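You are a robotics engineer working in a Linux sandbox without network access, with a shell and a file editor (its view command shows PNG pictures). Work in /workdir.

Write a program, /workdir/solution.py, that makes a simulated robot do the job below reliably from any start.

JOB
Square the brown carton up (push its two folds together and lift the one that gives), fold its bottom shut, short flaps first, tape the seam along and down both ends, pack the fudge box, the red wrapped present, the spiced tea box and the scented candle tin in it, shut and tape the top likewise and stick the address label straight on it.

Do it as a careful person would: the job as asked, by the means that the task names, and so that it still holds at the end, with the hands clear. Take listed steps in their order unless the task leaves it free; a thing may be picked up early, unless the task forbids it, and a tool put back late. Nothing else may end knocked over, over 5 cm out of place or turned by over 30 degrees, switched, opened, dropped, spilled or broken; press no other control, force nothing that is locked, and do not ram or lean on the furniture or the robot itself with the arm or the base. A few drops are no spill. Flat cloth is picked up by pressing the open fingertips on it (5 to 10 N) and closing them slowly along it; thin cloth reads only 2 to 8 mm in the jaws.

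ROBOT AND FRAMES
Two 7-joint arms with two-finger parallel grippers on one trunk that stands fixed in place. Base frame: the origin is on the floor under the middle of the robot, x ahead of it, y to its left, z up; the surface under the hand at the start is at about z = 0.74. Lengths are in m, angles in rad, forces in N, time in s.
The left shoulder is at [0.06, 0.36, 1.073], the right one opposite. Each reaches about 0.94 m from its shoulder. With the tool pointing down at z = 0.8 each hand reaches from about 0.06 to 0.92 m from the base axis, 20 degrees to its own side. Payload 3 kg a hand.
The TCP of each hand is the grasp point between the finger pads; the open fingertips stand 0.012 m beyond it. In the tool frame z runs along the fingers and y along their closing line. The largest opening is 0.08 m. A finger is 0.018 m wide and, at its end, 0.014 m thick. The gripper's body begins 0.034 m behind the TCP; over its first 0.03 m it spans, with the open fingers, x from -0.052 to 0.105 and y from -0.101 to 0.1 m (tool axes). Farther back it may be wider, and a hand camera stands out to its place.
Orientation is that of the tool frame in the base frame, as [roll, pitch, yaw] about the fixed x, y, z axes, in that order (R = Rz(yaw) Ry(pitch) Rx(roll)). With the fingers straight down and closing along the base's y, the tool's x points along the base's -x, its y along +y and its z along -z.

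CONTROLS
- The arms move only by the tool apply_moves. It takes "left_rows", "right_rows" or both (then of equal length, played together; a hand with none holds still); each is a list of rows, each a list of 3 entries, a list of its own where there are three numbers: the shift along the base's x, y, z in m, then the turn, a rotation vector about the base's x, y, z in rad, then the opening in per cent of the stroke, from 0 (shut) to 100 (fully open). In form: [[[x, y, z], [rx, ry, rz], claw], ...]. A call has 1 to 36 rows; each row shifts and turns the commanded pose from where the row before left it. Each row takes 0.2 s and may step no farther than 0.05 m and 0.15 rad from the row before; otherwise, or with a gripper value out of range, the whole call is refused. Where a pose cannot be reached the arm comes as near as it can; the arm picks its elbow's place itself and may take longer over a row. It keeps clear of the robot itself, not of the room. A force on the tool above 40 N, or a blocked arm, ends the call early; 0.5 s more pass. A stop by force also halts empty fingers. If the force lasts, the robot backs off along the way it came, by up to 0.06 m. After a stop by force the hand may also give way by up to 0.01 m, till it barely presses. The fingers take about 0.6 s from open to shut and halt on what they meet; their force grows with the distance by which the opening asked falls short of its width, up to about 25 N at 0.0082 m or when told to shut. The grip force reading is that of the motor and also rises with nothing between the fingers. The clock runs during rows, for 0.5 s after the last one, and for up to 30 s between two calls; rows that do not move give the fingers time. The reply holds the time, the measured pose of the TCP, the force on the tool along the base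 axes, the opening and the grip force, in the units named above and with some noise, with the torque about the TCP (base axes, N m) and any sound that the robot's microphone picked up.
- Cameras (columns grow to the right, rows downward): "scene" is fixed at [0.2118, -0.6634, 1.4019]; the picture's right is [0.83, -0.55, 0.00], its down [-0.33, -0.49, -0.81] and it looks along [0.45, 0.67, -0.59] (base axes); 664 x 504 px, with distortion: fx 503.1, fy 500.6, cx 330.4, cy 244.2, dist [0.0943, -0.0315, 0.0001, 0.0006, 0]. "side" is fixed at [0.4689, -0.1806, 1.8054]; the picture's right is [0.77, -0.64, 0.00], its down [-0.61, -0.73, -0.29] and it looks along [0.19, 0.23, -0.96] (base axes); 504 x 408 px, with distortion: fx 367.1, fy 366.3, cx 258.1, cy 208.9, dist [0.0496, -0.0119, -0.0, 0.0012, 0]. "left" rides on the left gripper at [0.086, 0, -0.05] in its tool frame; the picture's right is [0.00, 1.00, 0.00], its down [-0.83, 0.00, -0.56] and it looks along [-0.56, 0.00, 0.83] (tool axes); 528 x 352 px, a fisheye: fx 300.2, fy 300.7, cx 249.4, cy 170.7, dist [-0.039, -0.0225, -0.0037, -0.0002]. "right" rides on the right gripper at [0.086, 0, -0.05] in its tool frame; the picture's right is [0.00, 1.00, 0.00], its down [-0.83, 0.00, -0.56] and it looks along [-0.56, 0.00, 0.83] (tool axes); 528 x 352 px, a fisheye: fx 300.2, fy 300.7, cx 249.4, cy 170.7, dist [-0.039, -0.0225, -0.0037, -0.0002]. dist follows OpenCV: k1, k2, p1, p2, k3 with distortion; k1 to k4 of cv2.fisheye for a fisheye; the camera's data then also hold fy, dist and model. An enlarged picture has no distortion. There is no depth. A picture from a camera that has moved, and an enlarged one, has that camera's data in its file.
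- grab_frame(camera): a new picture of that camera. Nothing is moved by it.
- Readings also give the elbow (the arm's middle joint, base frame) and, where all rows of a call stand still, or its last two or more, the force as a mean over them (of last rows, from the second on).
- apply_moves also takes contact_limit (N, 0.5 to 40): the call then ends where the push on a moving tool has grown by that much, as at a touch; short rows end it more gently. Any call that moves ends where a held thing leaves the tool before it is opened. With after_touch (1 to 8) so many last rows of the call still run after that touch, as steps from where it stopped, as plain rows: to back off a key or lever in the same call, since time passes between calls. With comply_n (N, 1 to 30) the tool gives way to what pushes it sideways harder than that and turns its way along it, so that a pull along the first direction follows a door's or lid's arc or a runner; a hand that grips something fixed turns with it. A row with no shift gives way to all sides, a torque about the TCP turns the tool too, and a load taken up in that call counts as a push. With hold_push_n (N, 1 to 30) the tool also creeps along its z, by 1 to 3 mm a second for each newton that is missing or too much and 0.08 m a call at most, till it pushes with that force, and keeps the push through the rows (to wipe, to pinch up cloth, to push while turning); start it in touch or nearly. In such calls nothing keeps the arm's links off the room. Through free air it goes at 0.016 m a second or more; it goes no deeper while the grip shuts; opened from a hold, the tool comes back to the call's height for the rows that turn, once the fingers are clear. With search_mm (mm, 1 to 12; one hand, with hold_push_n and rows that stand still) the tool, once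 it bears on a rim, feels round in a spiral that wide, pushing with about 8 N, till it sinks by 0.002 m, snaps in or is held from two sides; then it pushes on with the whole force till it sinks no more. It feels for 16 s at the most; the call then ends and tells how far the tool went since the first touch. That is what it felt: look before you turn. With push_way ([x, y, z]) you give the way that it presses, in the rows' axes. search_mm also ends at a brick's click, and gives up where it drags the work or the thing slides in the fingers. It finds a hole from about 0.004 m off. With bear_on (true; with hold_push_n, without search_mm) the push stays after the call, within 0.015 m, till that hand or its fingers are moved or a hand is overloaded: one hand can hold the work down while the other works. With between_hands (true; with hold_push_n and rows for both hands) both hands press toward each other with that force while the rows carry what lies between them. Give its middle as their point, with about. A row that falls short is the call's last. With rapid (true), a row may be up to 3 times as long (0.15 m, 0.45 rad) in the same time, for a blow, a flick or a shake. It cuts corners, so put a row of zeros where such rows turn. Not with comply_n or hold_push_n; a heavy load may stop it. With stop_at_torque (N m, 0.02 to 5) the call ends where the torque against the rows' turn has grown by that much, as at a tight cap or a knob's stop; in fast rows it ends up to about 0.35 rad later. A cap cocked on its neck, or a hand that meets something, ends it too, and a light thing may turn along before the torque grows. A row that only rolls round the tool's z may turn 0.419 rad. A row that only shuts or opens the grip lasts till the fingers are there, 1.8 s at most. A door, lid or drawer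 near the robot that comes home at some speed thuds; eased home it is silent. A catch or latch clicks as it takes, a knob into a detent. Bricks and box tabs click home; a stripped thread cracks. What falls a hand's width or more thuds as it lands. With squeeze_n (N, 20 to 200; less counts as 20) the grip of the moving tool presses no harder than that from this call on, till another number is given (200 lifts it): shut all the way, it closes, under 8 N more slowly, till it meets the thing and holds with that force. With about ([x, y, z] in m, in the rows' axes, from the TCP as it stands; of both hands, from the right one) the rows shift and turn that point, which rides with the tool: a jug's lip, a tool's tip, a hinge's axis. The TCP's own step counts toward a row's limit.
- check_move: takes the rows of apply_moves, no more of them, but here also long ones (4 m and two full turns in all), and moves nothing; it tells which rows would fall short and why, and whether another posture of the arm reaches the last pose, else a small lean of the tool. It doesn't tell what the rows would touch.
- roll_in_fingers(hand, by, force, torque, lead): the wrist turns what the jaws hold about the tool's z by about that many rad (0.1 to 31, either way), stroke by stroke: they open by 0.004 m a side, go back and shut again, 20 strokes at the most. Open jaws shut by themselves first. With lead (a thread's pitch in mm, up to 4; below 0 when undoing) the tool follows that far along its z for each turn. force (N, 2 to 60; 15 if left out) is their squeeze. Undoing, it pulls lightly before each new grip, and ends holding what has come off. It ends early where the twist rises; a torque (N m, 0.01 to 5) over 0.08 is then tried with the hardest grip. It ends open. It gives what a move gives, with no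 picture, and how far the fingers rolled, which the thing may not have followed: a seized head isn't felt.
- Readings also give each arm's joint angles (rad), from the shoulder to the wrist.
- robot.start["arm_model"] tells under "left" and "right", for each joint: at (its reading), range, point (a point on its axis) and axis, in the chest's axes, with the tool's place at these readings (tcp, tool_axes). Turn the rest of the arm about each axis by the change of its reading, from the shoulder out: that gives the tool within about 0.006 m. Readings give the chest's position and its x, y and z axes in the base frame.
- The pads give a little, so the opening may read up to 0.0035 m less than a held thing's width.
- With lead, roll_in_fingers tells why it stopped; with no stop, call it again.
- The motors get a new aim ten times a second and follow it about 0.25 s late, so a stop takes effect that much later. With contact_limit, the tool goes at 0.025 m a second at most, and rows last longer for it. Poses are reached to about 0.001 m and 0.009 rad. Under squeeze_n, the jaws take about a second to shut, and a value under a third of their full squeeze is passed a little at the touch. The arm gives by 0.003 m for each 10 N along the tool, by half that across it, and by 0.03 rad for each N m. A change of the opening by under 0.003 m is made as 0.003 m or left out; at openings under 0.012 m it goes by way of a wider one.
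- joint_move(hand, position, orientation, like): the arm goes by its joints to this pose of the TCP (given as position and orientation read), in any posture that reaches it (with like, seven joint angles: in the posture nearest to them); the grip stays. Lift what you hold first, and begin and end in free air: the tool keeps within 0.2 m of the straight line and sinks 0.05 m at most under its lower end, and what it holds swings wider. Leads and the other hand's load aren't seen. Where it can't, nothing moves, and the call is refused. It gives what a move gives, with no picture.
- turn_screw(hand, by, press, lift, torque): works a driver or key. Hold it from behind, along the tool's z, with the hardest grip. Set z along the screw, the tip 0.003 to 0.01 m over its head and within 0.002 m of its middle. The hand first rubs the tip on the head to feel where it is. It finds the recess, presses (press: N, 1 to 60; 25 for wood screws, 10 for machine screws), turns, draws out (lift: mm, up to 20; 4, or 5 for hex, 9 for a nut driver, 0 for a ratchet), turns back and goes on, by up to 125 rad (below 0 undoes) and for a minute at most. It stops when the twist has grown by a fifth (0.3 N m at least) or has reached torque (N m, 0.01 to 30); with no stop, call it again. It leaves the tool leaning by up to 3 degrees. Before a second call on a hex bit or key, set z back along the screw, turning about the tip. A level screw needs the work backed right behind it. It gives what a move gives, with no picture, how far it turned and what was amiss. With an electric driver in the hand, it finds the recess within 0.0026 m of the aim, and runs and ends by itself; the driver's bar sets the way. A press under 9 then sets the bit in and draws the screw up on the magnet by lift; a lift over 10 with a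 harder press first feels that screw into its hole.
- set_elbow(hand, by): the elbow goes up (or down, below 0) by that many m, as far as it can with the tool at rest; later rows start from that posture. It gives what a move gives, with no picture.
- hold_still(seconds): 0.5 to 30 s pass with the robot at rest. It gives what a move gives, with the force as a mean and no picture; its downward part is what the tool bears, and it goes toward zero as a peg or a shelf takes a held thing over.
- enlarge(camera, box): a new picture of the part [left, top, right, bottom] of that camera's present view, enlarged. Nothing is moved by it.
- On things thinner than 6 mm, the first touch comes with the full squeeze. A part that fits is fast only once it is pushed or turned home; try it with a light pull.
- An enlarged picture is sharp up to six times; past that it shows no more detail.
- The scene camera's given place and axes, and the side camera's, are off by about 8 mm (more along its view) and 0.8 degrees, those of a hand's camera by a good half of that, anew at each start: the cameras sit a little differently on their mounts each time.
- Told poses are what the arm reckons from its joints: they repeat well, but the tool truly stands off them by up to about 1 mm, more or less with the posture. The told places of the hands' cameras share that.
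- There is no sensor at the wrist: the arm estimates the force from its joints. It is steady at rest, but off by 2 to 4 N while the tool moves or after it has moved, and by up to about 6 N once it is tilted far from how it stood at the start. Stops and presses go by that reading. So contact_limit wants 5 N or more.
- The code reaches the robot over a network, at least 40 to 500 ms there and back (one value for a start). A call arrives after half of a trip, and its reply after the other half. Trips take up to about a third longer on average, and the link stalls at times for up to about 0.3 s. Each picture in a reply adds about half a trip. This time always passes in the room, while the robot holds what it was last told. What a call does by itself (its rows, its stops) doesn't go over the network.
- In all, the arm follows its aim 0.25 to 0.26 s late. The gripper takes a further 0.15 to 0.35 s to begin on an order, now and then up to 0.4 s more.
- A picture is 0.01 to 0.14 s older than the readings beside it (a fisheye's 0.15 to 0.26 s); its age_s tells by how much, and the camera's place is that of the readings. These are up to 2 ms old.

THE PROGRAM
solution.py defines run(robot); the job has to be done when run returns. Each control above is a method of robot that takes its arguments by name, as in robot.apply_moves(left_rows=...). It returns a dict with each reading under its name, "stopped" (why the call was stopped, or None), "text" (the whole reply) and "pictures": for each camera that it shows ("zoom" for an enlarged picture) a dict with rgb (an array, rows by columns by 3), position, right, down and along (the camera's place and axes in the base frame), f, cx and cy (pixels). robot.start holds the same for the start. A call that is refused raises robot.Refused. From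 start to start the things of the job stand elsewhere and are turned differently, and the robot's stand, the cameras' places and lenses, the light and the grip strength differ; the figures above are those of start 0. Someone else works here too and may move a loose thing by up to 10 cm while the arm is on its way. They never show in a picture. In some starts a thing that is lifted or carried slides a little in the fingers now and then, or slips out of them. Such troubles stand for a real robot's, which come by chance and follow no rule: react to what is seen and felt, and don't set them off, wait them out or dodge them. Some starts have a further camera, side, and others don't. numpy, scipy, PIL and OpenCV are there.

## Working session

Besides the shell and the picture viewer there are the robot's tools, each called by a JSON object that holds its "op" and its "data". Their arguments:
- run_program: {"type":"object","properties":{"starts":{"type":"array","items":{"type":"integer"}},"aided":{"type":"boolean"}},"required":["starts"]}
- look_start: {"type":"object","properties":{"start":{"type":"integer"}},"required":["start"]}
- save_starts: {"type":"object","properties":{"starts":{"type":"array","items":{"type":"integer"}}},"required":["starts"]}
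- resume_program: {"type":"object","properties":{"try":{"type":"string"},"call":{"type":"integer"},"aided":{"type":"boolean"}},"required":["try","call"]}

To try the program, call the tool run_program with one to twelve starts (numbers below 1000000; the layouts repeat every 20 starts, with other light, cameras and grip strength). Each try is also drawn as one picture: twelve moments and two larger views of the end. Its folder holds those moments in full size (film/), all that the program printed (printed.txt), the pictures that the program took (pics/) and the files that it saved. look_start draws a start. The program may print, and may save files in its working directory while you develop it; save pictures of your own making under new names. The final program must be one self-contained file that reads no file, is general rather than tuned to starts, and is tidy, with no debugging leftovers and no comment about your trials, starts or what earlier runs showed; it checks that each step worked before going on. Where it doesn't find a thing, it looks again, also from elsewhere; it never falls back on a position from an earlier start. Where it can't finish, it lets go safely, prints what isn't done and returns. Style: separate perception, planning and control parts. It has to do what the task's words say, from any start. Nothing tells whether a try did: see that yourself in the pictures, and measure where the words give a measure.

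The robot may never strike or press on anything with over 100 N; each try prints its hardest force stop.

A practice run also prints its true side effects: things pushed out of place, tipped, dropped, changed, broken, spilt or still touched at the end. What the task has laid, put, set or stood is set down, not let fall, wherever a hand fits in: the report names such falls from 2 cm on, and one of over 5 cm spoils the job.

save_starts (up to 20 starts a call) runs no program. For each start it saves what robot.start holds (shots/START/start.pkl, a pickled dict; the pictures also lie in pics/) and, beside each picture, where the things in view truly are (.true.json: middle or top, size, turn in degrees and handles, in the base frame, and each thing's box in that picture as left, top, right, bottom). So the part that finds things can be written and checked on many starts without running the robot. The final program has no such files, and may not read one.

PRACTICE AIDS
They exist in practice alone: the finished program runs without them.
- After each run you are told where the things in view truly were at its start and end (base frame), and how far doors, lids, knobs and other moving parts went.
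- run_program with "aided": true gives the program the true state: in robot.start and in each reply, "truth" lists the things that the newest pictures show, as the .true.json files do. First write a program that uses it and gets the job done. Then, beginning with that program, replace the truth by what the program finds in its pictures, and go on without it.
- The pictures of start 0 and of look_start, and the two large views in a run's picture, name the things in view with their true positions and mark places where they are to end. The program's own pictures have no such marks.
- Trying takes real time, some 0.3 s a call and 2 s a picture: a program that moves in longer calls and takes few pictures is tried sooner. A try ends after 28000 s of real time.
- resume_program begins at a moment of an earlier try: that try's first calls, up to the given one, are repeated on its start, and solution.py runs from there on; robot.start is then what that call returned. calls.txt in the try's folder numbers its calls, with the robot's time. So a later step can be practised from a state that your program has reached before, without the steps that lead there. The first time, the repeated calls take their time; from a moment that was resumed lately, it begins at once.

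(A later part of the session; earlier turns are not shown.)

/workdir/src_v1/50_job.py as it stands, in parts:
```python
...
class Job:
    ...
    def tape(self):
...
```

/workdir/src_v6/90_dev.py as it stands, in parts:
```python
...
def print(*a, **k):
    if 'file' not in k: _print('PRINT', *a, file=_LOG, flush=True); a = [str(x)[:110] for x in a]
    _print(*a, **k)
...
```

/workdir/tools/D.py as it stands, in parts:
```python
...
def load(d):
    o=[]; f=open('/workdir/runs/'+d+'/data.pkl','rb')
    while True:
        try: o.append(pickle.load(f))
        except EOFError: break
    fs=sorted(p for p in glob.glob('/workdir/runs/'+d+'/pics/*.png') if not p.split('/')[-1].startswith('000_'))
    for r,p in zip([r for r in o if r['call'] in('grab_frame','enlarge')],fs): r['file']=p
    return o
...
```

View /tmp/m2.png

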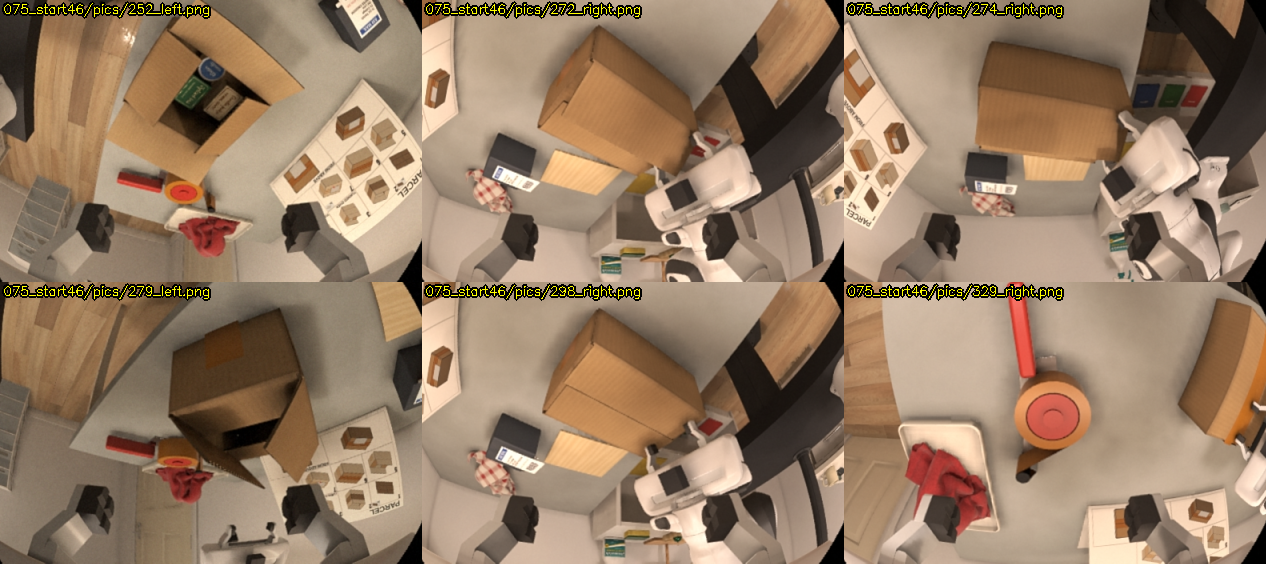

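```bash
cd /workdir && cat > /tmp/c2.py <<'EOF'
import sys,cv2,glob,json,os,numpy as np
ims=[]
for d in sys.argv[1:]:
    for f in sorted(glob.glob('/workdir/runs/%s/pics/*left.json'%d)):
        j=json.load(open(f)); a=np.array(j['along'])
        if abs(a[2]+0.574)<0.45 and abs(np.degrees(np.arctan2(a[1],a[0]))+50)<2.5:
            n=int(os.path.basename(f)[:3])+1
            g=os.path.dirname(f)+'/%03d_right.png'%n
            im=cv2.imread(g)[50:190,150:350]; im=cv2.resize(im,None,fx=1.5,fy=1.5,interpolation=cv2.INTER_CUBIC)
            cv2.putText(im,d[-2:]+' %d'%n,(3,13),0,0.45,(0,255,255),1); ims.append(im)
print(len(ims))
ims+=[ims[0]*0]*(-len(ims)%5)
cv2.imwrite('/tmp/far.png',np.vstack([np.hstack(ims[i:i+5]) for i in range(0,len(ims),5)]))
EOF
python3 /tmp/c2.py 117_start1{02..13}; cat src/50_job.py | sed -n 420,700p; cat src/60_run.py
```

```text
25
        arms.move(**clamp_poses(carton, height, pitch, roll), step=0.004)
        arms.move(**clamp_poses(carton, height, pitch, roll, 0.015), step=0.008)
        arms.move(**clamp_poses(carton, height + 0.15, pitch, roll, 0.04))

    def slide_carton(self, goal):
        height, old = self.clamp_carton(), self.carton
        self.carton = Carton((*goal.p[:2], old.p[2]), goal.yaw, old.shear, old.flaps)
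        self.arms.move_both([clamp_poses(carton, height + 0.006) for carton in (old, self.carton)], step=0.008, turn=0.05)
        self.release_carton(height)
        self.find_carton()

    def roll_carton(self):
        arms, air = self.arms, 0.94
        height = self.clamp_carton()
        landing = TABLE + self.carton.p[2] - height + 0.0055
        arms.move_both([clamp_poses(self.carton, height + 0.02), clamp_poses(self.carton, air, 0)], step=0.02, turn=0.08)
        self.carton = Carton((*TOP_PLACE.p[:2], RIM_ON_BOTTOM), TOP_PLACE.yaw)
        arms.move_both([clamp_poses(self.carton, air, 0, roll) for roll in (0, 60, 120, 180)])
        arms.move(**clamp_poses(self.carton, landing + 0.02, 14, 180), step=0.02, turn=0.08)
        self.release_carton(landing, 14, 180)

    def rolling_fault(self):
        self.find_carton()
        if self.carton.is_shut():
            return 'the carton has not been turned over'

    def turn_over(self):
        self.tidy_gun()
        self.repeat(self.roll_carton, self.rolling_fault)
        self.carton_goal = TOP_PLACE

    # --------------------------------------------------------------------- packing

    def open_top(self):
        self.spread(left='left', right='right')
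        self.spread(left='near', right='far')

    def set_down(self, item, release):
        arms = self.arms
        arms.travel(left=shifted(release, 0.13 * Z), height=max(release.p[2] + 0.13, 0.92))
        arms.move(left=shifted(release, 0.07 * Z), step=0.02)
        arms.move(left=release, step=0.005, contact_limit=9, may_stop=True)
        if not arms.holds('left', item.width) or arms.measured('left').p[2] > release.p[2] + 0.045:
            raise Trouble('the %s could not be set down' % item.name)
        arms.grip('left', 100 * (item.width + 0.008) / STROKE)
        arms.shift(0.13 * Z, ['left'], step=0.02)

    def carry_in(self, item):
        arms = self.arms
        arms.travel(right=park_pose('right'))
        place = self.hover_over(item, 'left', lambda place: shifted(item_grasp(place), 0.07 * Z), 0.9)
        item, grasp = place.lie, item_grasp(place)
        arms.move(left=[shifted(grasp, 0.03 * Z), grasp], step=0.012)
        arms.grip('left', 0, squeeze_n=GENTLE)
        if not arms.holds('left', item.width):
            arms.grip('left', grasp.grip)
            raise Trouble('the %s was missed' % item.name)
        try:
            arms.shift(0.04 * Z, ['left'], step=0.015)
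            self.set_down(item, item_release(item, self.carton))
        finally:
            if arms.holds('left', item.width):
                self.set_down(item, grasp._replace(grip=None))

    def packing_fault(self, *items):
        views = self.find_carton()
        for item in items:
            if not self.eyes.is_inside(views, item, self.carton):
                return 'the %s is not in the carton' % item.name

    def pack(self, item):
        self.repeat(lambda: self.carry_in(item), lambda: self.packing_fault(item), ['left'], tries=5)

    # ----------------------------------------------------------------------- label

    def peel_label(self):
        arms, end = self.arms, -LABEL_SIZE[0] / 2
        label = self.hover_over(LABEL, 'left', lambda place: label_hand(place, end - 0.03, 0.02, 35, 40), 0.95)
        arms.move(left=[label_hand(label, end - 0.02, 0, 35), label_hand(label, end + LABEL_BITE, 0, 35)], step=0.01)
        arms.grip('left', 0, squeeze_n=FIRM)
        arms.move(left=[label_hand(label, end + 0.004, 0.015, 35), label_hand(label, end - 0.02, 0.05, 35)], step=0.006)

    def lay_label(self):
        """The left hand lays the label's free end down, the right one pins it and the left one smooths it."""
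        arms, place = self.arms, label_place(self.carton)
        arms.travel(right=park_pose('right'))
        self.peel_label()
        arms.travel(left=label_hand(place, -0.025, 0.11, 35), height=0.96, wait=1)
        arms.move(left=[label_hand(place, *mark) for mark in
                        ((-0.021, 0.08, 35), (-0.029, 0.06, 35), (-0.042, 0.035, 40), (-0.044, 0.022, 42))], step=0.005)
        arms.travel(right=shifted(label_press(place, 0.04, 0.06, 22, 0), 0.03 * place.u), height=1.0)
        arms.move(right=[label_press(place, 0.04, 0.01, 22, 0), label_press(place, 0.04, -0.0035, 22, 0)], step=0.008)
        arms.grip('left', 12)
        arms.move(left=[label_hand(place, -0.058, 0.020, 42), label_hand(place, -0.07, 0.022, 42)], step=0.003)
        arms.move(left=[label_hand(place, -0.10, 0.05, 42), shifted(label_hand(place, -0.10, 0.08, 42), 0.15 * place.v)])
        arms.shift(0.03 * Z, ['right'])
        arms.travel(left=park_pose('left'), right=park_pose('right'), height=0.95)
        path = []
        for along in np.linspace(0.046, -0.046, 5):
            path += [label_press(place, along, lift, 0, 45) for lift in (0.008, -0.003, -0.003, 0.008)]
        arms.travel(left=path[0], height=0.95)
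        arms.move(left=path, step=0.008)

    def label_fault(self):
        views = self.find_carton()
        goal = label_place(self.carton)
        label = self.eyes.find(views, [LABEL], goal, reach=0.08, swing=45, level=goal.p[2])
        if not label:
            return 'the label is not on the carton'
        if abs(label.yaw - goal.yaw) > 8:
            return 'the label is crooked'

    def stick_label(self):
        self.repeat(self.lay_label, self.label_fault)

    # --------------------------------------------------------------- the whole job

    def let_go(self):
        """Lowers what a hand still holds onto what is under it and takes the hands clear of the work."""
        arms = self.arms
        for hand in HANDS:
            if arms.aim[hand].grip == 0 and arms.opening(hand) > 0.004:
                arms.adopt_measured(hand)
                arms.shift((TABLE + TIP - arms.aim[hand].p[2]) * Z, [hand], step=0.005, contact_limit=9, may_stop=True, may_miss=True)
                arms.grip(hand, 100, may_stop=True)
        self.withdraw(*HANDS)
        arms.travel(**{hand: park_pose(hand)._replace(grip=100) for hand in HANDS}, may_stop=True, may_miss=True)

    def steps(self):
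        return [('look the table over', self.survey), ('square the carton up', self.set_up),
                ('shut and tape the bottom', self.close_bottom), ('turn the carton over', self.turn_over),
                ('open the top', self.open_top),
                *(('pack the ' + item.name, lambda item=item: self.pack(item)) for item in ITEMS),
                ('shut and tape the top', self.shut_and_tape), ('stick the label on', self.stick_label),
                ('put the tape gun back', self.tidy_gun)]


def run(robot):
    job = Job(robot)
    steps = job.steps()
    try:
        while steps:
            steps[0][1]()
            steps.pop(0)
        print('The carton is packed, taped and labelled.')
    except (Trouble, Failure, robot.Refused) as problem:
        print('Stopped: %s.' % problem)
        print('Not done: %s.' % ', '.join(name for name, _ in steps))
    finally:
        job.let_go()
```

View /tmp/far.png

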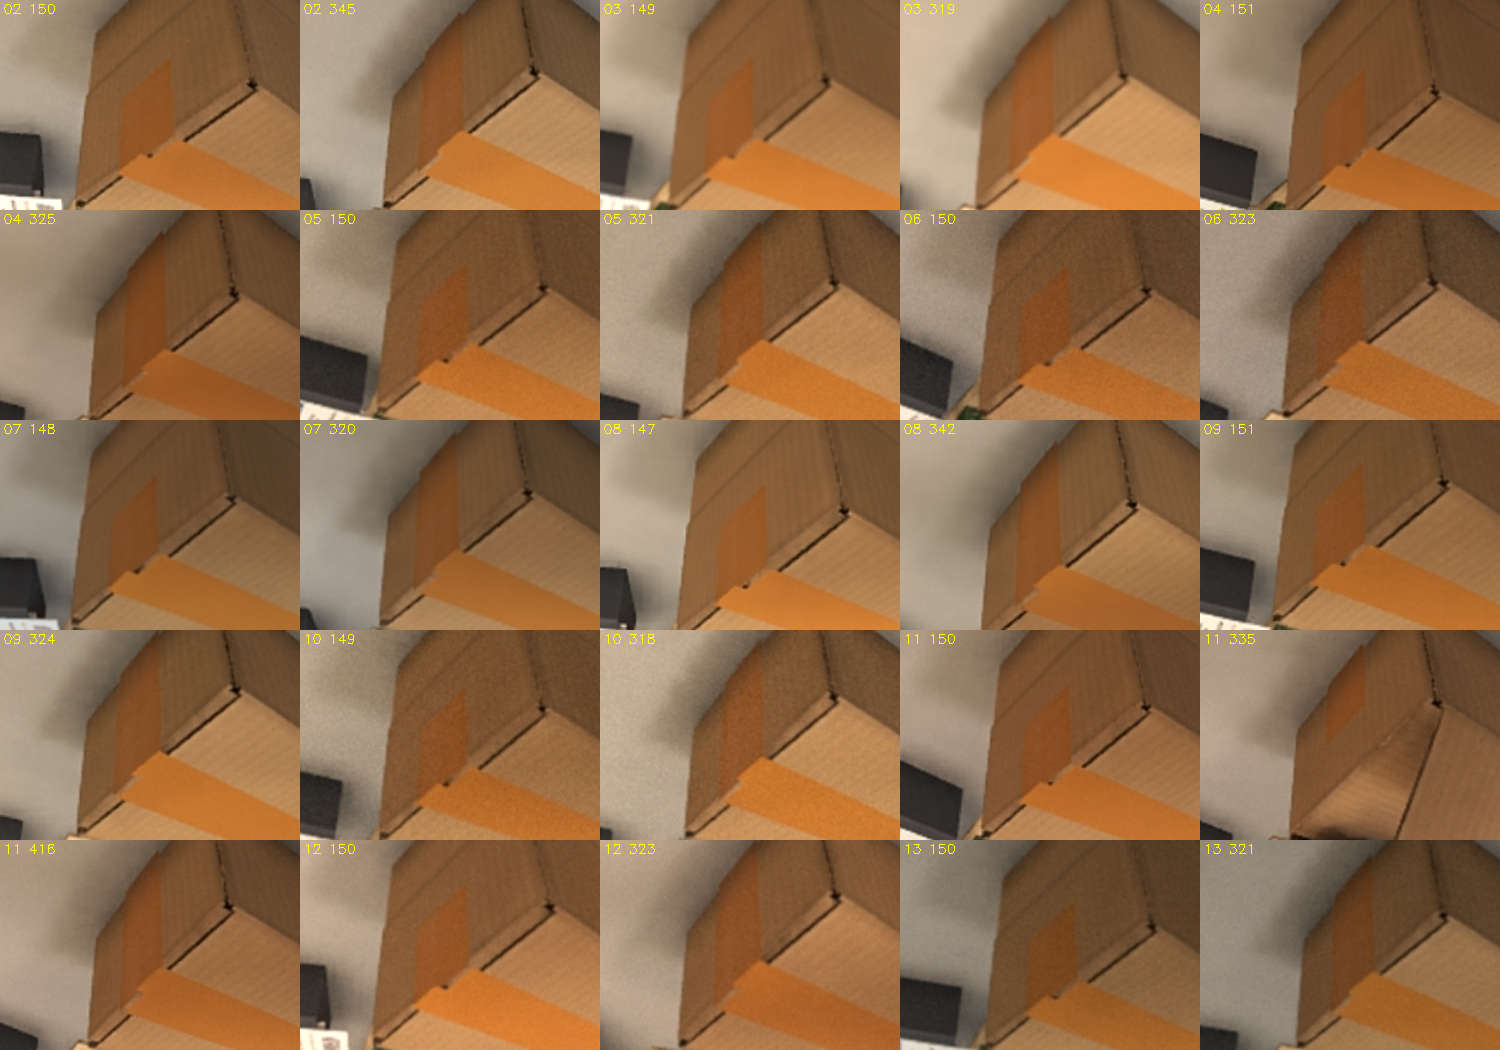

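```bash
cd /workdir && cat > /tmp/c3.py <<'EOF'
import sys,cv2,glob,json,os,numpy as np
A=[];B=[]
for d in sys.argv[1:]:
    looks=[]; tape=[]
    for f in sorted(glob.glob('/workdir/runs/%s/pics/*left.json'%d)):
        j=json.load(open(f)); a=np.array(j['along']); az=np.degrees(np.arctan2(a[1],a[0]))
        n=int(os.path.basename(f)[:3])
        if abs(az+50)<2.5: tape.append(n)
        elif abs(az+65)<8: looks.append(n)
    top=tape[1]
    before=[n for n in looks if n<top]
    for n,L,box in ((before[-2],A,(40,220,130,370)),(looks[-1],B,(40,220,130,370))):
        im=cv2.imread('/workdir/runs/%s/pics/%03d_left.png'%(d,n))[box[0]:box[1],box[2]:box[3]]
        im=cv2.resize(im,None,fx=1.5,fy=1.5,interpolation=cv2.INTER_CUBIC)
        cv2.putText(im,d[-3:]+' %d'%n,(3,13),0,0.45,(0,255,255),1); L.append(im)
for L,name in ((A,'packed'),(B,'label')):
    L+=[L[0]*0]*(-len(L)%4)
    cv2.imwrite('/tmp/%s.png'%name,np.vstack([np.hstack(L[i:i+4]) for i in range(0,len(L),4)]))
EOF
python3 /tmp/c3.py 117_start1{02..13}; for s in {102..113}; do echo "$s: $(tr '\n' '|' < runs/117_start$s/printed.txt)"; done
```

```text
102: Trouble: stopped in row 1 (left hand): the held thing left the tool; the commanded pose is now the measured one|Fault: the red wrapped present is not in the carton|The carton is packed, taped and labelled.|
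103: The carton is packed, taped and labelled.|
104: The carton is packed, taped and labelled.|
105: The carton is packed, taped and labelled.|
106: The carton is packed, taped and labelled.|
107: The carton is packed, taped and labelled.|
108: Trouble: stopped in row 3 (left hand): the held thing left the tool; the commanded pose is now the measured one|Fault: the fudge box is not in the carton|The carton is packed, taped and labelled.|
109: The carton is packed, taped and labelled.|
110: The carton is packed, taped and labelled.|
111: Trouble: stopped in row 1 (left hand): the force on the tool passed its limit at 40 N (the readings are from after the stop); the commanded pose is now the measured one|Fault: the spiced tea box is not in the carton|Trouble: the tape gun has slid in the jaws|Fault: the flaps did not stay shut|The carton is packed, taped and labelled.|
112: The carton is packed, taped and labelled.|
113: The carton is packed, taped and labelled.|
```

View /tmp/packed.png

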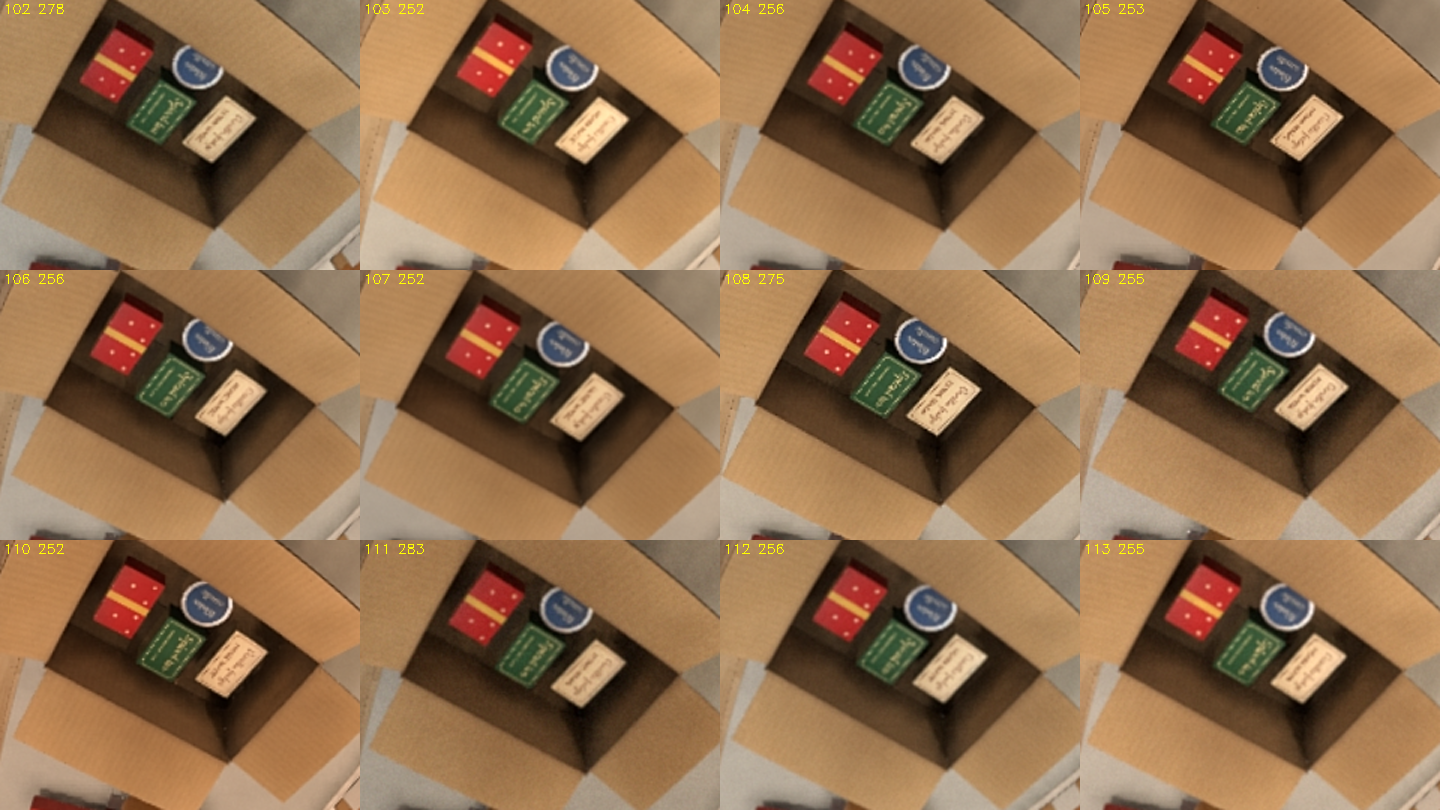

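View /tmp/label.png

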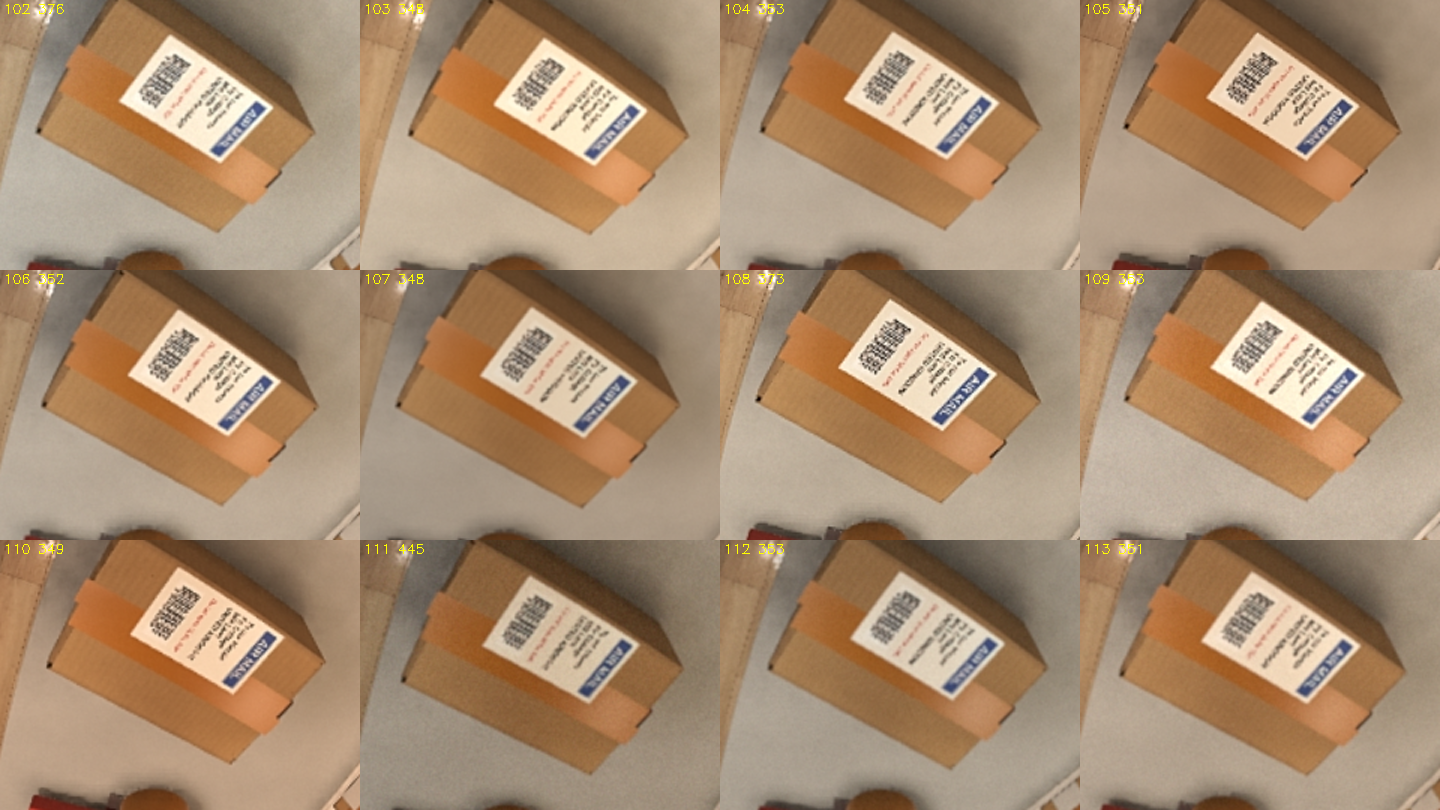

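```bash
cd /workdir && cat src/10_base.py | sed -n 1,170p; grep -n "stopped\|40 N" runs/117_start111/calls.txt | head; sed -n 1,3p runs/117_start111/calls.txt | cut -c1-300
```

```text
"""Sets up a flat carton, tapes its bottom, packs it, tapes its top and labels it.

Parts: geometry and dimensions, perception (pictures to poses), planning (poses to
hand paths), control (paths to robot calls) and the job, which checks every step.
Lengths are in metres and angles in degrees unless they are named otherwise.
"""
import re
from collections import namedtuple

import cv2
import numpy as np
from scipy import ndimage
from scipy.optimize import least_squares
from scipy.spatial.transform import Rotation

# ======================================================================== geometry

X, Y, Z = np.eye(3)
HANDS = ('left', 'right')
SIDE = {'left': 1, 'right': -1}

Pose = namedtuple('Pose', 'p R grip', defaults=(None, None, None))


def unit(v):
    v = np.asarray(v, float)
    return v / np.linalg.norm(v)


def sin(deg):
    return np.sin(np.radians(deg))


def cos(deg):
    return np.cos(np.radians(deg))


def heading(deg):
    return np.array([cos(deg), sin(deg), 0.0])


def wrap(angle, period=360, about=0):
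    return (angle - about + period / 2) % period - period / 2 + about


def rot(axis, deg):
    return Rotation.from_rotvec(unit(axis) * np.radians(deg)).as_matrix()


def rotvec(R):
    return Rotation.from_matrix(R).as_rotvec()


def tool_axes(fingers, camera_side):
    """The tool frame with its z along `fingers` and its x towards `camera_side`."""
    z = unit(fingers)
    x = unit(camera_side - np.dot(camera_side, z) * z)
    return np.column_stack([x, np.cross(z, x), z])


def shifted(pose, by):
    return pose._replace(p=pose.p + by)


DOWN = tool_axes(-Z, -X)

# ====================================================================== dimensions

TABLE = 0.74
TABLE_MIDDLE, TABLE_REACH = np.array([0.71, 0, TABLE]), (0.28, 0.6)
SHOULDER = {hand: np.array([0.06, 0.36 * SIDE[hand], 1.073]) for hand in HANDS}
ARM_FOLD, ARM_REACH = 0.222, 0.785         # from the shoulder to the wrist at least and at most
HAND_LENGTH = 0.207                        # from the wrist to the TCP
TIP = 0.012                                # fingertips beyond the TCP
STROKE = 0.08
CAMERA_AT = np.array([0.086, 0, -0.05])    # hand camera in the tool frame

HALF_LONG, HALF_SHORT = 0.1118, 0.0768     # carton middle to the middle of its walls
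WALL, FLAP, BOARD = 0.101, 0.075, 0.0035
SHORT_DROP = 0.004                         # the short flaps hinge lower than the long ones
RIM_ON_FLAPS = TABLE + FLAP + WALL + 0.0005
RIM_ON_BOTTOM = TABLE + WALL + 0.0015

UPRIGHT, SPREAD, CREASED, SHUT = 0, -63, 63, 90    # the angles at which flaps rest
FLAPS = ('near', 'far', 'left', 'right')
FLAT_SIZE = (0.251, 0.372)

FLAT, GUN, LABEL = 'flat carton', 'tape gun', 'address label'
UPTURNED_GUN = 'upturned tape gun'
# The gun can also stand on the rim of its roll, with its hub to the left (side 1) or to the right.
Edged = namedtuple('Edged', 'side pitch level')
EDGED_GUNS = [Edged(1, 22.5, 0.789), Edged(-1, 8, 0.781)]

GUN_HEIGHT = 0.769                         # mid-plane of the lying tape gun
GUN_GRIP = np.array([-0.041, -0.017, 0])   # in the gun's frame
GUN_ROLLER = np.array([0.141, -0.050, 0])
GUN_HUB = np.array([0.0367, 0.010, 0.024])
HANDLE_WIDTH = 0.022
TAPE_WIDTH = 0.048

LABEL_SIZE = (0.114, 0.076)
LABEL_HEIGHT = 0.815
MAT_TOP = TABLE + 0.006

Item = namedtuple('Item', 'name length width height round')
FUDGE = Item('fudge box', 0.075, 0.044, 0.030, False)
PRESENT = Item('red wrapped present', 0.070, 0.046, 0.034, False)
TEA = Item('spiced tea box', 0.066, 0.046, 0.038, False)
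CANDLE = Item('scented candle tin', 0.052, 0.052, 0.037, True)
ITEMS = (FUDGE, PRESENT, TEA, CANDLE)


def lies_of(thing):
    """The ways in which a thing can lie."""
    if thing == GUN:
        return [GUN, UPTURNED_GUN, *EDGED_GUNS]
    if isinstance(thing, Item) and not thing.round:
        _, length, width, height, _ = thing
        return [thing, thing._replace(width=height, height=width), thing._replace(length=width, width=height, height=length)]
    return [thing]


class Place:
    """A point with a level heading: u points along the heading and v to its left.

    `lie` tells how the thing at that place lies."""

    def __init__(self, p, yaw, lie=None):
        self.p, self.yaw, self.lie = np.asarray(p, float), float(yaw), lie
        self.u, self.v = heading(yaw), heading(yaw + 90)

    def at(self, along=0.0, across=0.0, up=0.0):
        return self.p + along * self.u + across * self.v + up * Z

    def local(self, point):
        d = np.asarray(point) - self.p
        return np.stack([d @ self.u, d @ self.v, d @ Z], -1)


class Carton(Place):
    """A standing carton: p is the middle of its upper rim and u runs along the seam.

    The upper flaps are 'near', 'far' (short) and 'left', 'right' (long). A flap's angle
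    is 0 upright, 90 shut and below 0 when it is spread outwards."""

    def __init__(self, p, yaw, shear=0.0, flaps=None):
        super().__init__(p, yaw)
        self.shear, self.flaps = shear, dict(flaps or dict.fromkeys(FLAPS, UPRIGHT))

    def hinge(self, flap):
        """The middle of a flap's hinge and the level direction into the carton."""
        side, ahead = HALF_SHORT * heading(self.yaw + 90 + self.shear), heading(self.yaw + self.shear)
        return {'left': (self.p + side, -self.v),
                'right': (self.p - side, self.v),
                'near': (self.at(-HALF_LONG, 0, -SHORT_DROP), ahead),
                'far': (self.at(HALF_LONG, 0, -SHORT_DROP), -ahead)}[flap]

    def is_shut(self):
        return min(self.flaps.values()) > 80

    def squared(self, share=1.0):
        """The same carton with that share of its shear taken out."""
        return Carton(self.p, self.yaw + 0.3 * share * self.shear, (1 - share) * self.shear, self.flaps)

1 2.8 s apply_moves
2 2.8 s grab_frame
3 3.0 s grab_frame
```

```bash
cd /workdir && cat src/40_control.py; cat src/90_dev.py; cat tools/res2.py tools/pc.py
```

```text
# ========================================================================= control

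MOST_ROWS = 36      # in one call
MOST_MISSES = 8     # poses of one path that the arm may fall short of
EASY_JOINTS = [0, 0, 0, 2.3, 0, 0.9, -0.8]


class Trouble(Exception):
    """An attempt did not work."""


class Failure(Exception):
    """A step did not work in any of its attempts."""


def swing_and_twist(hand, R):
    """Splits a hand's orientation into its lean and its turn, within the wrist's range."""
    axis = np.cross(-Z, R[:, 2])
    lean = np.arctan2(np.linalg.norm(axis), -R[2, 2])
    swing = axis * lean / max(np.linalg.norm(axis), 1e-9)
    x = Rotation.from_rotvec(-swing).apply(R[:, 0])
    return swing, wrap(np.degrees(np.arctan2(-x[1], -x[0])), about=-45 * SIDE[hand])


def in_steps(starts, paths, step, turn):
    """The hands' paths as whole poses that are reached together and lie at most `step` and `turn` apart."""
    ways = {hand: [starts[hand]] for hand in paths}
    for i in range(max(map(len, paths.values()))):
        legs = {}
        for hand, path in paths.items():
            at = ways[hand][-1]
            goal = Pose(*(old if new is None else new for old, new in zip(at, path[min(i, len(path) - 1)])))
            legs[hand] = at, goal.p - at.p, rotvec(goal.R @ at.R.T), goal.grip
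        n = max(1, *(int(np.ceil(max(np.linalg.norm(shift) / step, np.linalg.norm(spin) / turn) - 1e-6))
                     for _, shift, spin, _ in legs.values()))
        for hand, (at, shift, spin, grip) in legs.items():
            ways[hand] += [Pose(at.p + t * shift, Rotation.from_rotvec(t * spin).as_matrix() @ at.R, grip)
                           for t in np.arange(1, n + 1) / n]
    return {hand: way[1:] for hand, way in ways.items()}


def as_rows(poses):
    return [[np.round(b.p - a.p, 7).tolist(), np.round(rotvec(b.R @ a.R.T), 7).tolist(), float(b.grip)]
            for a, b in zip(poses, poses[1:])]


def raised(hand, pose, height):
    """The hand's place lifted to `height`, and drawn in towards the shoulder where the arm would be stretched."""
    if pose.p[2] >= height:
        return pose.p
    point = pose.p * [1, 1, 0] + height * Z
    wrist = point - HAND_LENGTH * pose.R[:, 2] - SHOULDER[hand]
    out, room = wrist * [1, 1, 0], np.sqrt(ARM_REACH ** 2 - wrist[2] ** 2)
    return point - max(0, 1 - room / np.linalg.norm(out)) * out


class Arms:
    """Plays paths of absolute hand poses and keeps the newest readings."""

    def __init__(self, robot):
        self.robot = robot
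        self.reading = dict(robot.start)
        self.aim = {hand: self.measured(hand)._replace(grip=min(100, 100 * self.opening(hand) / STROKE))
                    for hand in HANDS}
        self.heard = ''
        self.jammed = []    # hands whose last move ended at a joint's limit

    def measured(self, hand):
        R = Rotation.from_euler('xyz', self.reading[hand + '_orientation']).as_matrix()
        return Pose(np.array(self.reading[hand + '_position'], float), R)

    def opening(self, hand):
        return self.reading[hand + '_opening']

    def squeeze(self, hand):
        return self.reading[hand + '_grip_force']

    def force(self, hand):
        return np.array(self.reading[hand + '_force'], float)

    def clamping(self, axis):
        return (self.force('left') - self.force('right')) @ axis / 2

    def holds(self, hand, width):
        return abs(self.opening(hand) - width) < 0.006 and self.aim[hand].grip == 0

    def adopt_measured(self, *hands):
        for hand in hands:
            self.aim[hand] = self.measured(hand)._replace(grip=self.aim[hand].grip)

    def play(self, paths, options):
        """One call. Gives how many poses were played, why it was stopped and by how much a pose was missed."""
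        reply = self.robot.apply_moves(**{hand + '_rows': as_rows([self.aim[hand]] + path[:MOST_ROWS])
                                          for hand, path in paths.items()}, **options)
        self.reading.update(reply)
        self.heard += ''.join(line for line in reply['text'].splitlines() if 'heard' in line)
        self.jammed = re.findall(r'(left|right) hand out of reach.*at its end', reply['text'])
        short = re.search(r'out of reach\D*(\d+)', reply['text'])
        done, missed = max(1, int(short.group(1))) if short else MOST_ROWS, None
        self.aim.update({hand: path[:done][-1] for hand, path in paths.items()})
        if reply['stopped'] or short:
            missed = max(np.linalg.norm(self.measured(hand).p - self.aim[hand].p) for hand in paths)
            self.adopt_measured(*paths)
        return done, reply['stopped'], missed

    def move(self, left=None, right=None, step=0.04, turn=0.13, wait=0, may_stop=False, may_miss=False, **options):
        """Takes a pose or a list of poses for each hand; parts of a pose that are None stay as they are.

        Raises Trouble if the path is stopped (unless `may_stop`) or out of reach (unless `may_miss`)."""
        paths = {hand: ([path] if isinstance(path, Pose) else list(path)) + [Pose()] * wait
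                 for hand, path in zip(HANDS, (left, right)) if path is not None}
        self.heard, misses = '', 0
        while any(paths.values()):
            paths = in_steps(self.aim, paths, step, turn)
            done, stopped, missed = self.play(paths, options)
            if stopped and may_stop:
                return
            if stopped:
                raise Trouble(stopped)
            misses += missed is not None
            if may_miss and misses > MOST_MISSES:
                return
            if not may_miss and (misses > MOST_MISSES or (missed or 0) > 0.012):
                raise Trouble('a pose was out of reach')
            paths = {hand: path[done:] for hand, path in paths.items()}

    def move_both(self, path, **options):
        """Plays a list of {hand: pose}."""
        return self.move(**{hand: [poses[hand] for poses in path] for hand in HANDS}, **options)

    def shift(self, by, hands=HANDS, **options):
        return self.move(**{hand: shifted(self.aim[hand], by) for hand in hands}, **options)

    def part(self, axis, by, **options):
        """Moves each hand outwards along `axis`, which points to the left."""
        return self.move(**{hand: shifted(self.aim[hand], by * SIDE[hand] * axis) for hand in HANDS}, **options)

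    def grip(self, hand, opening, **options):
        self.move(**{hand: Pose(grip=opening)}, wait=2, **options)

    def bear_down(self, hand, force, rows=8):
        """Presses down with `force`, which lasts till that hand is moved."""
        self.move(**{hand: Pose()}, wait=rows, hold_push_n=force, bear_on=True, push_way=[0, 0, -1])
        self.adopt_measured(hand)

    def travel(self, left=None, right=None, height=TRAVEL_HEIGHT, wait=0, **options):
        """Through free air: up to `height`, across with the wrist turning its feasible way, and down."""
        goals = {hand: goal for hand, goal in zip(HANDS, (left, right)) if goal is not None}
        paths = {}
        for hand, goal in goals.items():
            start = self.aim[hand]
            a, b = (raised(hand, pose, height) for pose in (start, goal))
            (swing_a, twist_a), (swing_b, twist_b) = (swing_and_twist(hand, pose.R) for pose in (start, goal))
            paths[hand] = [Pose(a)]
            for t in (0.25, 0.5, 0.75, 1):
                lean = Rotation.from_rotvec(swing_a + t * (swing_b - swing_a)).as_matrix()
                paths[hand].append(Pose(a + t * (b - a), lean @ rot(Z, twist_a + t * (twist_b - twist_a)) @ DOWN,
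                                        goal.grip))
            paths[hand] += [Pose(goal.p + min(above, b[2] - goal.p[2]) * Z) for above in (0.036, 0.018) if goal.p[2] < 0.88]
            paths[hand].append(goal)
        self.move(**paths, step=0.048, turn=0.145, wait=wait, **options)
        self.true_up(*goals)

    def true_up(self, *hands):
        """In free air: takes out what presses and stops have left between the aim and the real pose."""
        goals = {}
        for hand in hands:
            aim, real = self.aim[hand], self.measured(hand)
            if np.linalg.norm(aim.p - real.p) > 0.0018 or np.linalg.norm(rotvec(aim.R @ real.R.T)) > 0.016:
                goals[hand] = aim
                self.adopt_measured(hand)
        if goals:
            self.move(**goals)

    def go_by_joints(self, hand, pose, like):
        """In free air: takes up a pose in the posture nearest to the joint angles `like`, if the arm can."""
        try:
            self.reading.update(self.robot.joint_move(hand=hand, position=pose.p.tolist(), like=like,
                                                      orientation=Rotation.from_matrix(pose.R).as_euler('xyz').tolist()))
            self.aim[hand] = pose._replace(grip=self.aim[hand].grip)
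        except self.robot.Refused:
            pass

    def unwind(self, *hands):
        """Undoes the twist that builds up between an arm's first and third joint."""
        for hand in hands:
            joints = list(self.reading[hand + '_joint angles'])
            if abs(joints[2]) > 0.7:
                self.go_by_joints(hand, self.aim[hand], [wrap(joints[0] + joints[2], 2 * np.pi), 0.0, 0.0] + joints[3:])

    def lift_elbow(self, hand):
        self.reading.update(self.robot.set_elbow(hand=hand, by=0.15))

    def picture(self, hand):
        return self.robot.grab_frame(camera=hand)['pictures'][hand]

import sys, time, traceback, pickle
_DATA = open('data.pkl', 'wb')
np.set_printoptions(precision=4, suppress=True, linewidth=200)
_LOG = open('log.txt', 'w'); TRUTH = {}; FRESH = {}
def log(*a): print(*a, file=_LOG, flush=True)
def true_flat():
    t = TRUTH['brown carton']; return Place([*(np.array(t['centre']) + 0.075 * heading(t['yaw']))[:2], TABLE], t['yaw'] + 90)
def true_wall():
    w = [(180 - t['now'] if 'back' in n else t['now']) for n, t in FRESH.items() if n.endswith('wall') and 'now' in t]
    return w[0] if w else 90
def true_carton(near):
    t = TRUTH['brown carton']; c = np.array(t['centre']); sg = 1 if c[2] > 0.83 else -1; w = true_wall(); yaw = t['yaw']
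    m = c + HALF_SHORT * heading(yaw + sg * w)
    if 'brown carton back wall' in FRESH: m = (c + FRESH['brown carton back wall']['centre']) / 2
    if 'brown carton left wall' in FRESH and 'brown carton right wall' in FRESH:
        d = np.array(FRESH['brown carton right wall']['centre']) - FRESH['brown carton left wall']['centre']; yaw = np.degrees(np.arctan2(d[1], d[0]))
    return Carton([*m[:2], RIM_ON_FLAPS if sg > 0 else RIM_ON_BOTTOM], wrap(yaw, 180, near.yaw), sg * (w - 90))
def state():
    o = []; c = FRESH.get('brown carton')
    if c: o.append('C%s y%s t%s' % (c['centre'], c['yaw'], c['tilt']))
    o += sorted('%s=%.0f' % (''.join(w[0] for w in n.split()[2:-1]) + ('W' if n.endswith('wall') else ''), t['now']) for n, t in FRESH.items() if n.startswith('brown carton ') and 'now' in t)
    o += ['%s%s y%s t%s' % (n.split()[-1][:3] if 'gun' in n or 'label' in n else n[:5], t['centre'], t['yaw'], t['tilt']) for n, t in FRESH.items() if n in WATCH]
    return ' '.join(o)
WATCH = set(); JOB = []
class Spy:
    def __init__(s, r, n0=0): s.r = r; s.start = r.start; s.Refused = r.Refused; s.n = n0; s.last = {k: v for k, v in r.start.items() if k not in ('pictures', 'truth', 'arm_model')}; s.el = dict(left=0, right=0); s.note(r.start)
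    def note(s, reply):
        if reply.get('truth') is not None:
            FRESH.clear(); FRESH.update({t['name']: t for t in reply['truth']}); TRUTH.update(FRESH)
    def __getattr__(s, name):
        def call(**kw):
            if s.n > CALL0 + LIMIT: raise SystemError('too many calls')
            reply = getattr(s.r, name)(**kw); s.n += 1; s.note(reply)
            f = sys._getframe(1); who = []
            while f:
                if isinstance(f.f_locals.get('self'), Job): who.append('%s:%d' % (f.f_code.co_name, f.f_lineno))
                f = f.f_back
            extra = [l for l in reply['text'].split('\n') if not l.startswith(('time', 'left_', 'right_', 'chest', 'left joints', 'right joints', 'stops so far'))]
            if name == 'apply_moves':
                hs = ' '.join('%s%s o%.1f' % (h[0].upper(), np.round(reply[h + '_force']).astype(int).tolist(), reply[h + '_opening'] * 1000) for h in HANDS) + ' q%.2f g%.0f' % (reply['right_torque'][1], reply['right_grip_force'])
                log(s.n, 't%.0f' % reply['time'], who[0] if who else '', hs, '|', state(), *(['!!', reply['stopped']] if reply['stopped'] else []), *[e[:200] for e in extra])
            elif name == 'joint_move': log(s.n, 't%.0f' % reply['time'], 'joint_move', kw['hand'], s.last[kw['hand'] + '_joint angles'], reply[kw['hand'] + '_joint angles'], *[e[:150] for e in extra])
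            elif name == 'set_elbow': log(s.n, 't%.0f' % reply['time'], name, s.last['right_joint angles'], reply['right_joint angles'], *[e[:150] for e in extra])
            elif name != 'grab_frame': log(s.n, name, who[:2], state())
            s.last.update({k: v for k, v in reply.items() if k not in ('pictures', 'truth', 'arm_model')})
            pickle.dump(dict(s.last, mounts=JOB[0].eyes.mounts if JOB else None, whites=dict(JOB[0].eyes.whites) if JOB else None, n=s.n, call=name, kw={k: v for k, v in kw.items() if 'rows' not in k}, who=who, fresh=dict(FRESH), known=dict(TRUTH) if name == 'grab_frame' else None), _DATA); _DATA.flush()
            s.el = {h: reply.get(h + '_elbow', s.el[h]) for h in HANDS}
            return reply
        return call
def dev_run(robot):
    job = Job(Spy(robot, CALL0)); steps = job.steps(); JOB.append(job)
    try: main(job, steps)
    except Exception as e: log("EXC", repr(e)[:200], [(f.name, f.lineno) for f in traceback.extract_tb(e.__traceback__)][2:]); print(repr(e)[:150])
def play(job, steps, a=0, b=99):
    for i, (name, f) in list(enumerate(steps))[a:b]:
        log('=====', i, name); WATCH.clear()
        WATCH.update([name[9:]] if name.startswith('pack') else ['address label'] if 'label' in name else ['red tape gun']); f()
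CALL0 = 0; LIMIT = 750
def main(job, steps): play(job, steps)
run = dev_run
_print = print
def print(*a, **k):
    if 'file' not in k: _print('PRINT', *a, file=_LOG, flush=True); a = [str(x)[:110] for x in a]
    _print(*a, **k)
_locate, _find, _carton = locate, Eyes.find, Eyes.carton
_LAST = []
def locate(*a, **k):
    s = _locate(*a, **k); _LAST.append('e%.2f c%.2f' % s[1:]); return s
def _f(views, lies, *a, **k):
    thing = lies[0]; _LAST.clear(); p = _find(views, lies, *a, **k); thing = p.lie if p else thing; name = getattr(thing, 'name', thing); err = ''
    key = {FLAT: 'brown carton', GUN: 'red tape gun', UPTURNED_GUN: 'red tape gun', **dict.fromkeys(EDGED_GUNS, 'red tape gun')}.get(name, name); t = TRUTH.get(key)
    if p and t:
        T = true_flat() if thing == FLAT else Place(np.array(t['centre']) + getattr(thing, 'height', 0) / 2 * Z, t['yaw'] + 90 * (thing == LABEL))
        err = 'err %s %.1f%s' % (np.round((p.p - T.p) * 1000, 1), wrap(p.yaw - T.yaw, 180) * (thing != CANDLE), '' if key in FRESH else ' stale')
    log('SEE', name, getattr(thing, 'height', ''), len(views), _LAST, p and '%s %.1f' % (p.p, p.yaw), err); return p
def _c(views, near, **k):
    _LAST.clear(); c = _carton(views, near, **k); err = ''
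    if c and 'brown carton' in FRESH: T = true_carton(c); err = 'err %s %.1f %.1f' % (np.round((c.p - T.p) * 1000, 1), c.yaw - T.yaw, c.shear - T.shear)
    log('SEE carton', len(views), _LAST, c and '%s y%.1f s%.1f %s' % (c.p, c.yaw, c.shear, [round(c.flaps[f]) for f in FLAPS]), err); return c
Eyes.find, Eyes.carton = staticmethod(_f), staticmethod(_c)
# res2.py run call held_pic top? : state for resuming a run made without the dev build
import sys; sys.path.insert(0,'/workdir/tools'); from Q import *
d,n,pic,top=sys.argv[1],int(sys.argv[2]),[int(x) for x in sys.argv[3].split(',')],int(sys.argv[4]); flaps=eval(sys.argv[5]) if len(sys.argv)>5 else [90]*4
F,V=qsetup(d); m,w=pickle.load(open('/workdir/runs/%s/mounts2.pkl'%d,'rb')); E=Eyes(None); P=(BOTTOM_PLACE,TOP_PLACE)[top]
c=E.carton([V(p) for p in pic],Carton((*P.p[:2],(RIM_ON_FLAPS,RIM_ON_BOTTOM)[top]),P.yaw,0,zip(FLAPS,flaps)))
vs=[V(f) for f in F[:12]]; print('CALL0=%d'%n); print('def restore(job):')
for k,x in(('mounts',m),('whites',w)): print('    job.eyes.%s={h:np.array(v) for h,v in %r.items()}'%(k,{h:v.tolist() for h,v in x.items()}))
print('    job.carton=Carton(%s,%s,%s,zip(FLAPS,%s))'%(c.p.tolist(),c.yaw,c.shear,[float(c.flaps[f]) for f in FLAPS]))
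for nm in 'GUN LABEL FUDGE PRESENT TEA CANDLE'.split():
    p=E.find(vs[-2:]+vs[6:8]+vs[2:4],[eval(nm)]); print('    job.places[%s]=Place(%s,%s,%s)'%(nm,p.p.tolist(),p.yaw,nm))
print('    job.gun_home=job.places[GUN]')
# pc.py run : call number of each picture
import sys,glob
d='/workdir/runs/'+sys.argv[1]; G=[l.split()[0] for l in open(d+'/calls.txt') if 'grab_frame' in l]
F=[f.split('/')[-1][:-4] for f in sorted(glob.glob(d+'/pics/*.png')) if not f.split('/')[-1].startswith('000')]
a,b=(int(x) for x in sys.argv[2:4]); print(' '.join('%s:c%s'%(f,g) for f,g in zip(F,G) if a<=int(f[:3])<=b))
```

```bash
cd /workdir && python3 tools/pc.py 117_start111 200 290; sed -n 168,245p runs/117_start111/calls.txt | tr '\n' ';' | sed 's/apply_moves/m/g; s/grab_frame/g/g'; cat tools/mont.py | head -20
```

```text
200_left:c166 201_right:c167 204_left:c170 206_left:c172 218_left:c183 219_right:c184 222_left:c187 225_left:c189 227_left:c191 229_left:c193 231_left:c195 236_left:c200 237_right:c201 241_left:c204 243_left:c206 245_left:c208 248_left:c211 250_left:c213 252_left:c215 255_left:c217 265_left:c227 266_right:c228 270_left:c231 272_left:c233 283_left:c244 284_right:c245
168 385.0 s m;169 388.1 s m;170 388.2 s g;171 390.7 s m;172 390.8 s g;173 392.8 s m;174 395.2 s m;175 396.4 s m;176 400.1 s m;177 400.9 s m;178 402.1 s m;179 405.4 s m;180 406.8 s m;181 408.8 s m;182 412.1 s m;183 412.2 s g;184 412.3 s g;185 415.3 s m;186 418.2 s m;187 418.3 s g;188 421.4 s m;189 421.4 s g;190 424.7 s m;191 424.8 s g;192 428.0 s m;193 428.1 s g;194 430.6 s m;195 430.7 s g;196 432.7 s m;197 434.2 s m;198 437.4 s m;199 441.1 s m;200 441.2 s g;201 441.3 s g;202 444.3 s m;203 448.6 s m;204 448.7 s g;205 452.3 s m;206 452.4 s g;207 455.2 s m;208 455.3 s g;209 458.9 s m;210 459.6 s m;211 459.7 s g;212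 462.7 s m;213 462.8 s g;214 466.4 s m;215 466.5 s g;216 470.1 s m;217 470.2 s g;218 472.2 s m;219 474.6 s m;220 475.8 s m;221 480.5 s m;222 481.6 s m;223 485.0 s m;224 486.4 s m;225 488.4 s m;226 491.7 s m;227 491.8 s g;228 491.9 s g;229 494.8 s m;230 497.8 s m;231 497.9 s g;232 500.3 s m;233 500.4 s g;234 502.5 s m;235 504.9 s m;236 506.0 s m;237 510.6 s m;238 511.8 s m;239 515.1 s m;240 516.5 s m;241 518.5 s m;242 521.8 s m;243 522.6 s m;244 522.6 s g;245 522.8 s g;import sys, cv2, numpy as np
def montage(paths, out, cols=2, scale=1.0, labels=True):
    ims=[cv2.imread(p) for p in paths]
    ims=[cv2.resize(i,None,fx=scale,fy=scale,interpolation=cv2.INTER_CUBIC if scale>1 else cv2.INTER_AREA) for i in ims]
    h=max(i.shape[0] for i in ims); w=max(i.shape[1] for i in ims)
    rows=(len(ims)+cols-1)//cols
    M=np.zeros((rows*h,cols*w,3),np.uint8)
    for k,i in enumerate(ims):
        i=i.copy()
        if labels:
            t='/'.join(paths[k].split('/')[-3:])[-34:]
            cv2.putText(i,t,(3,13),0,0.42,(0,0,0),3); cv2.putText(i,t,(3,13),0,0.42,(0,255,255),1)
        M[(k//cols)*h:(k//cols)*h+i.shape[0],(k%cols)*w:(k%cols)*w+i.shape[1]]=i
    cv2.imwrite(out,M)
if __name__=='__main__':
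    montage(sys.argv[4:],sys.argv[1],int(sys.argv[2]),float(sys.argv[3]))
```

```bash
cd /workdir && P=runs/117_start111/pics; python3 tools/mont.py /tmp/t111.png 3 1.0 $P/236_left.png $P/241_left.png $P/243_left.png $P/245_left.png $P/248_left.png $P/250_left.png $P/252_left.png $P/255_left.png $P/265_left.png; python3 - <<'EOF'
import json,numpy as np
for n in (236,241,243,245,248,250,252,255,265):
    j=json.load(open('/workdir/runs/117_start111/pics/%d_left.json'%n)); print(n,np.round(j['position'],3),np.round(j['along'],2))
EOF
```

```text
236 [0.496 0.106 1.195] [ 0.27 -0.57 -0.78]
241 [0.57  0.118 1.104] [ 0.43  0.37 -0.83]
243 [0.555 0.298 1.17 ] [ 0.44 -0.25 -0.86]
245 [0.556 0.123 1.152] [ 0.27 -0.57 -0.78]
248 [0.429 0.275 1.08 ] [ 0.56  0.   -0.83]
250 [0.458 0.389 1.115] [ 0.4  -0.39 -0.83]
252 [0.426 0.189 1.134] [ 0.48  0.29 -0.83]
255 [0.479 0.272 0.912] [ 0.44  0.02 -0.9 ]
265 [0.496 0.106 1.195] [ 0.27 -0.57 -0.77]
```

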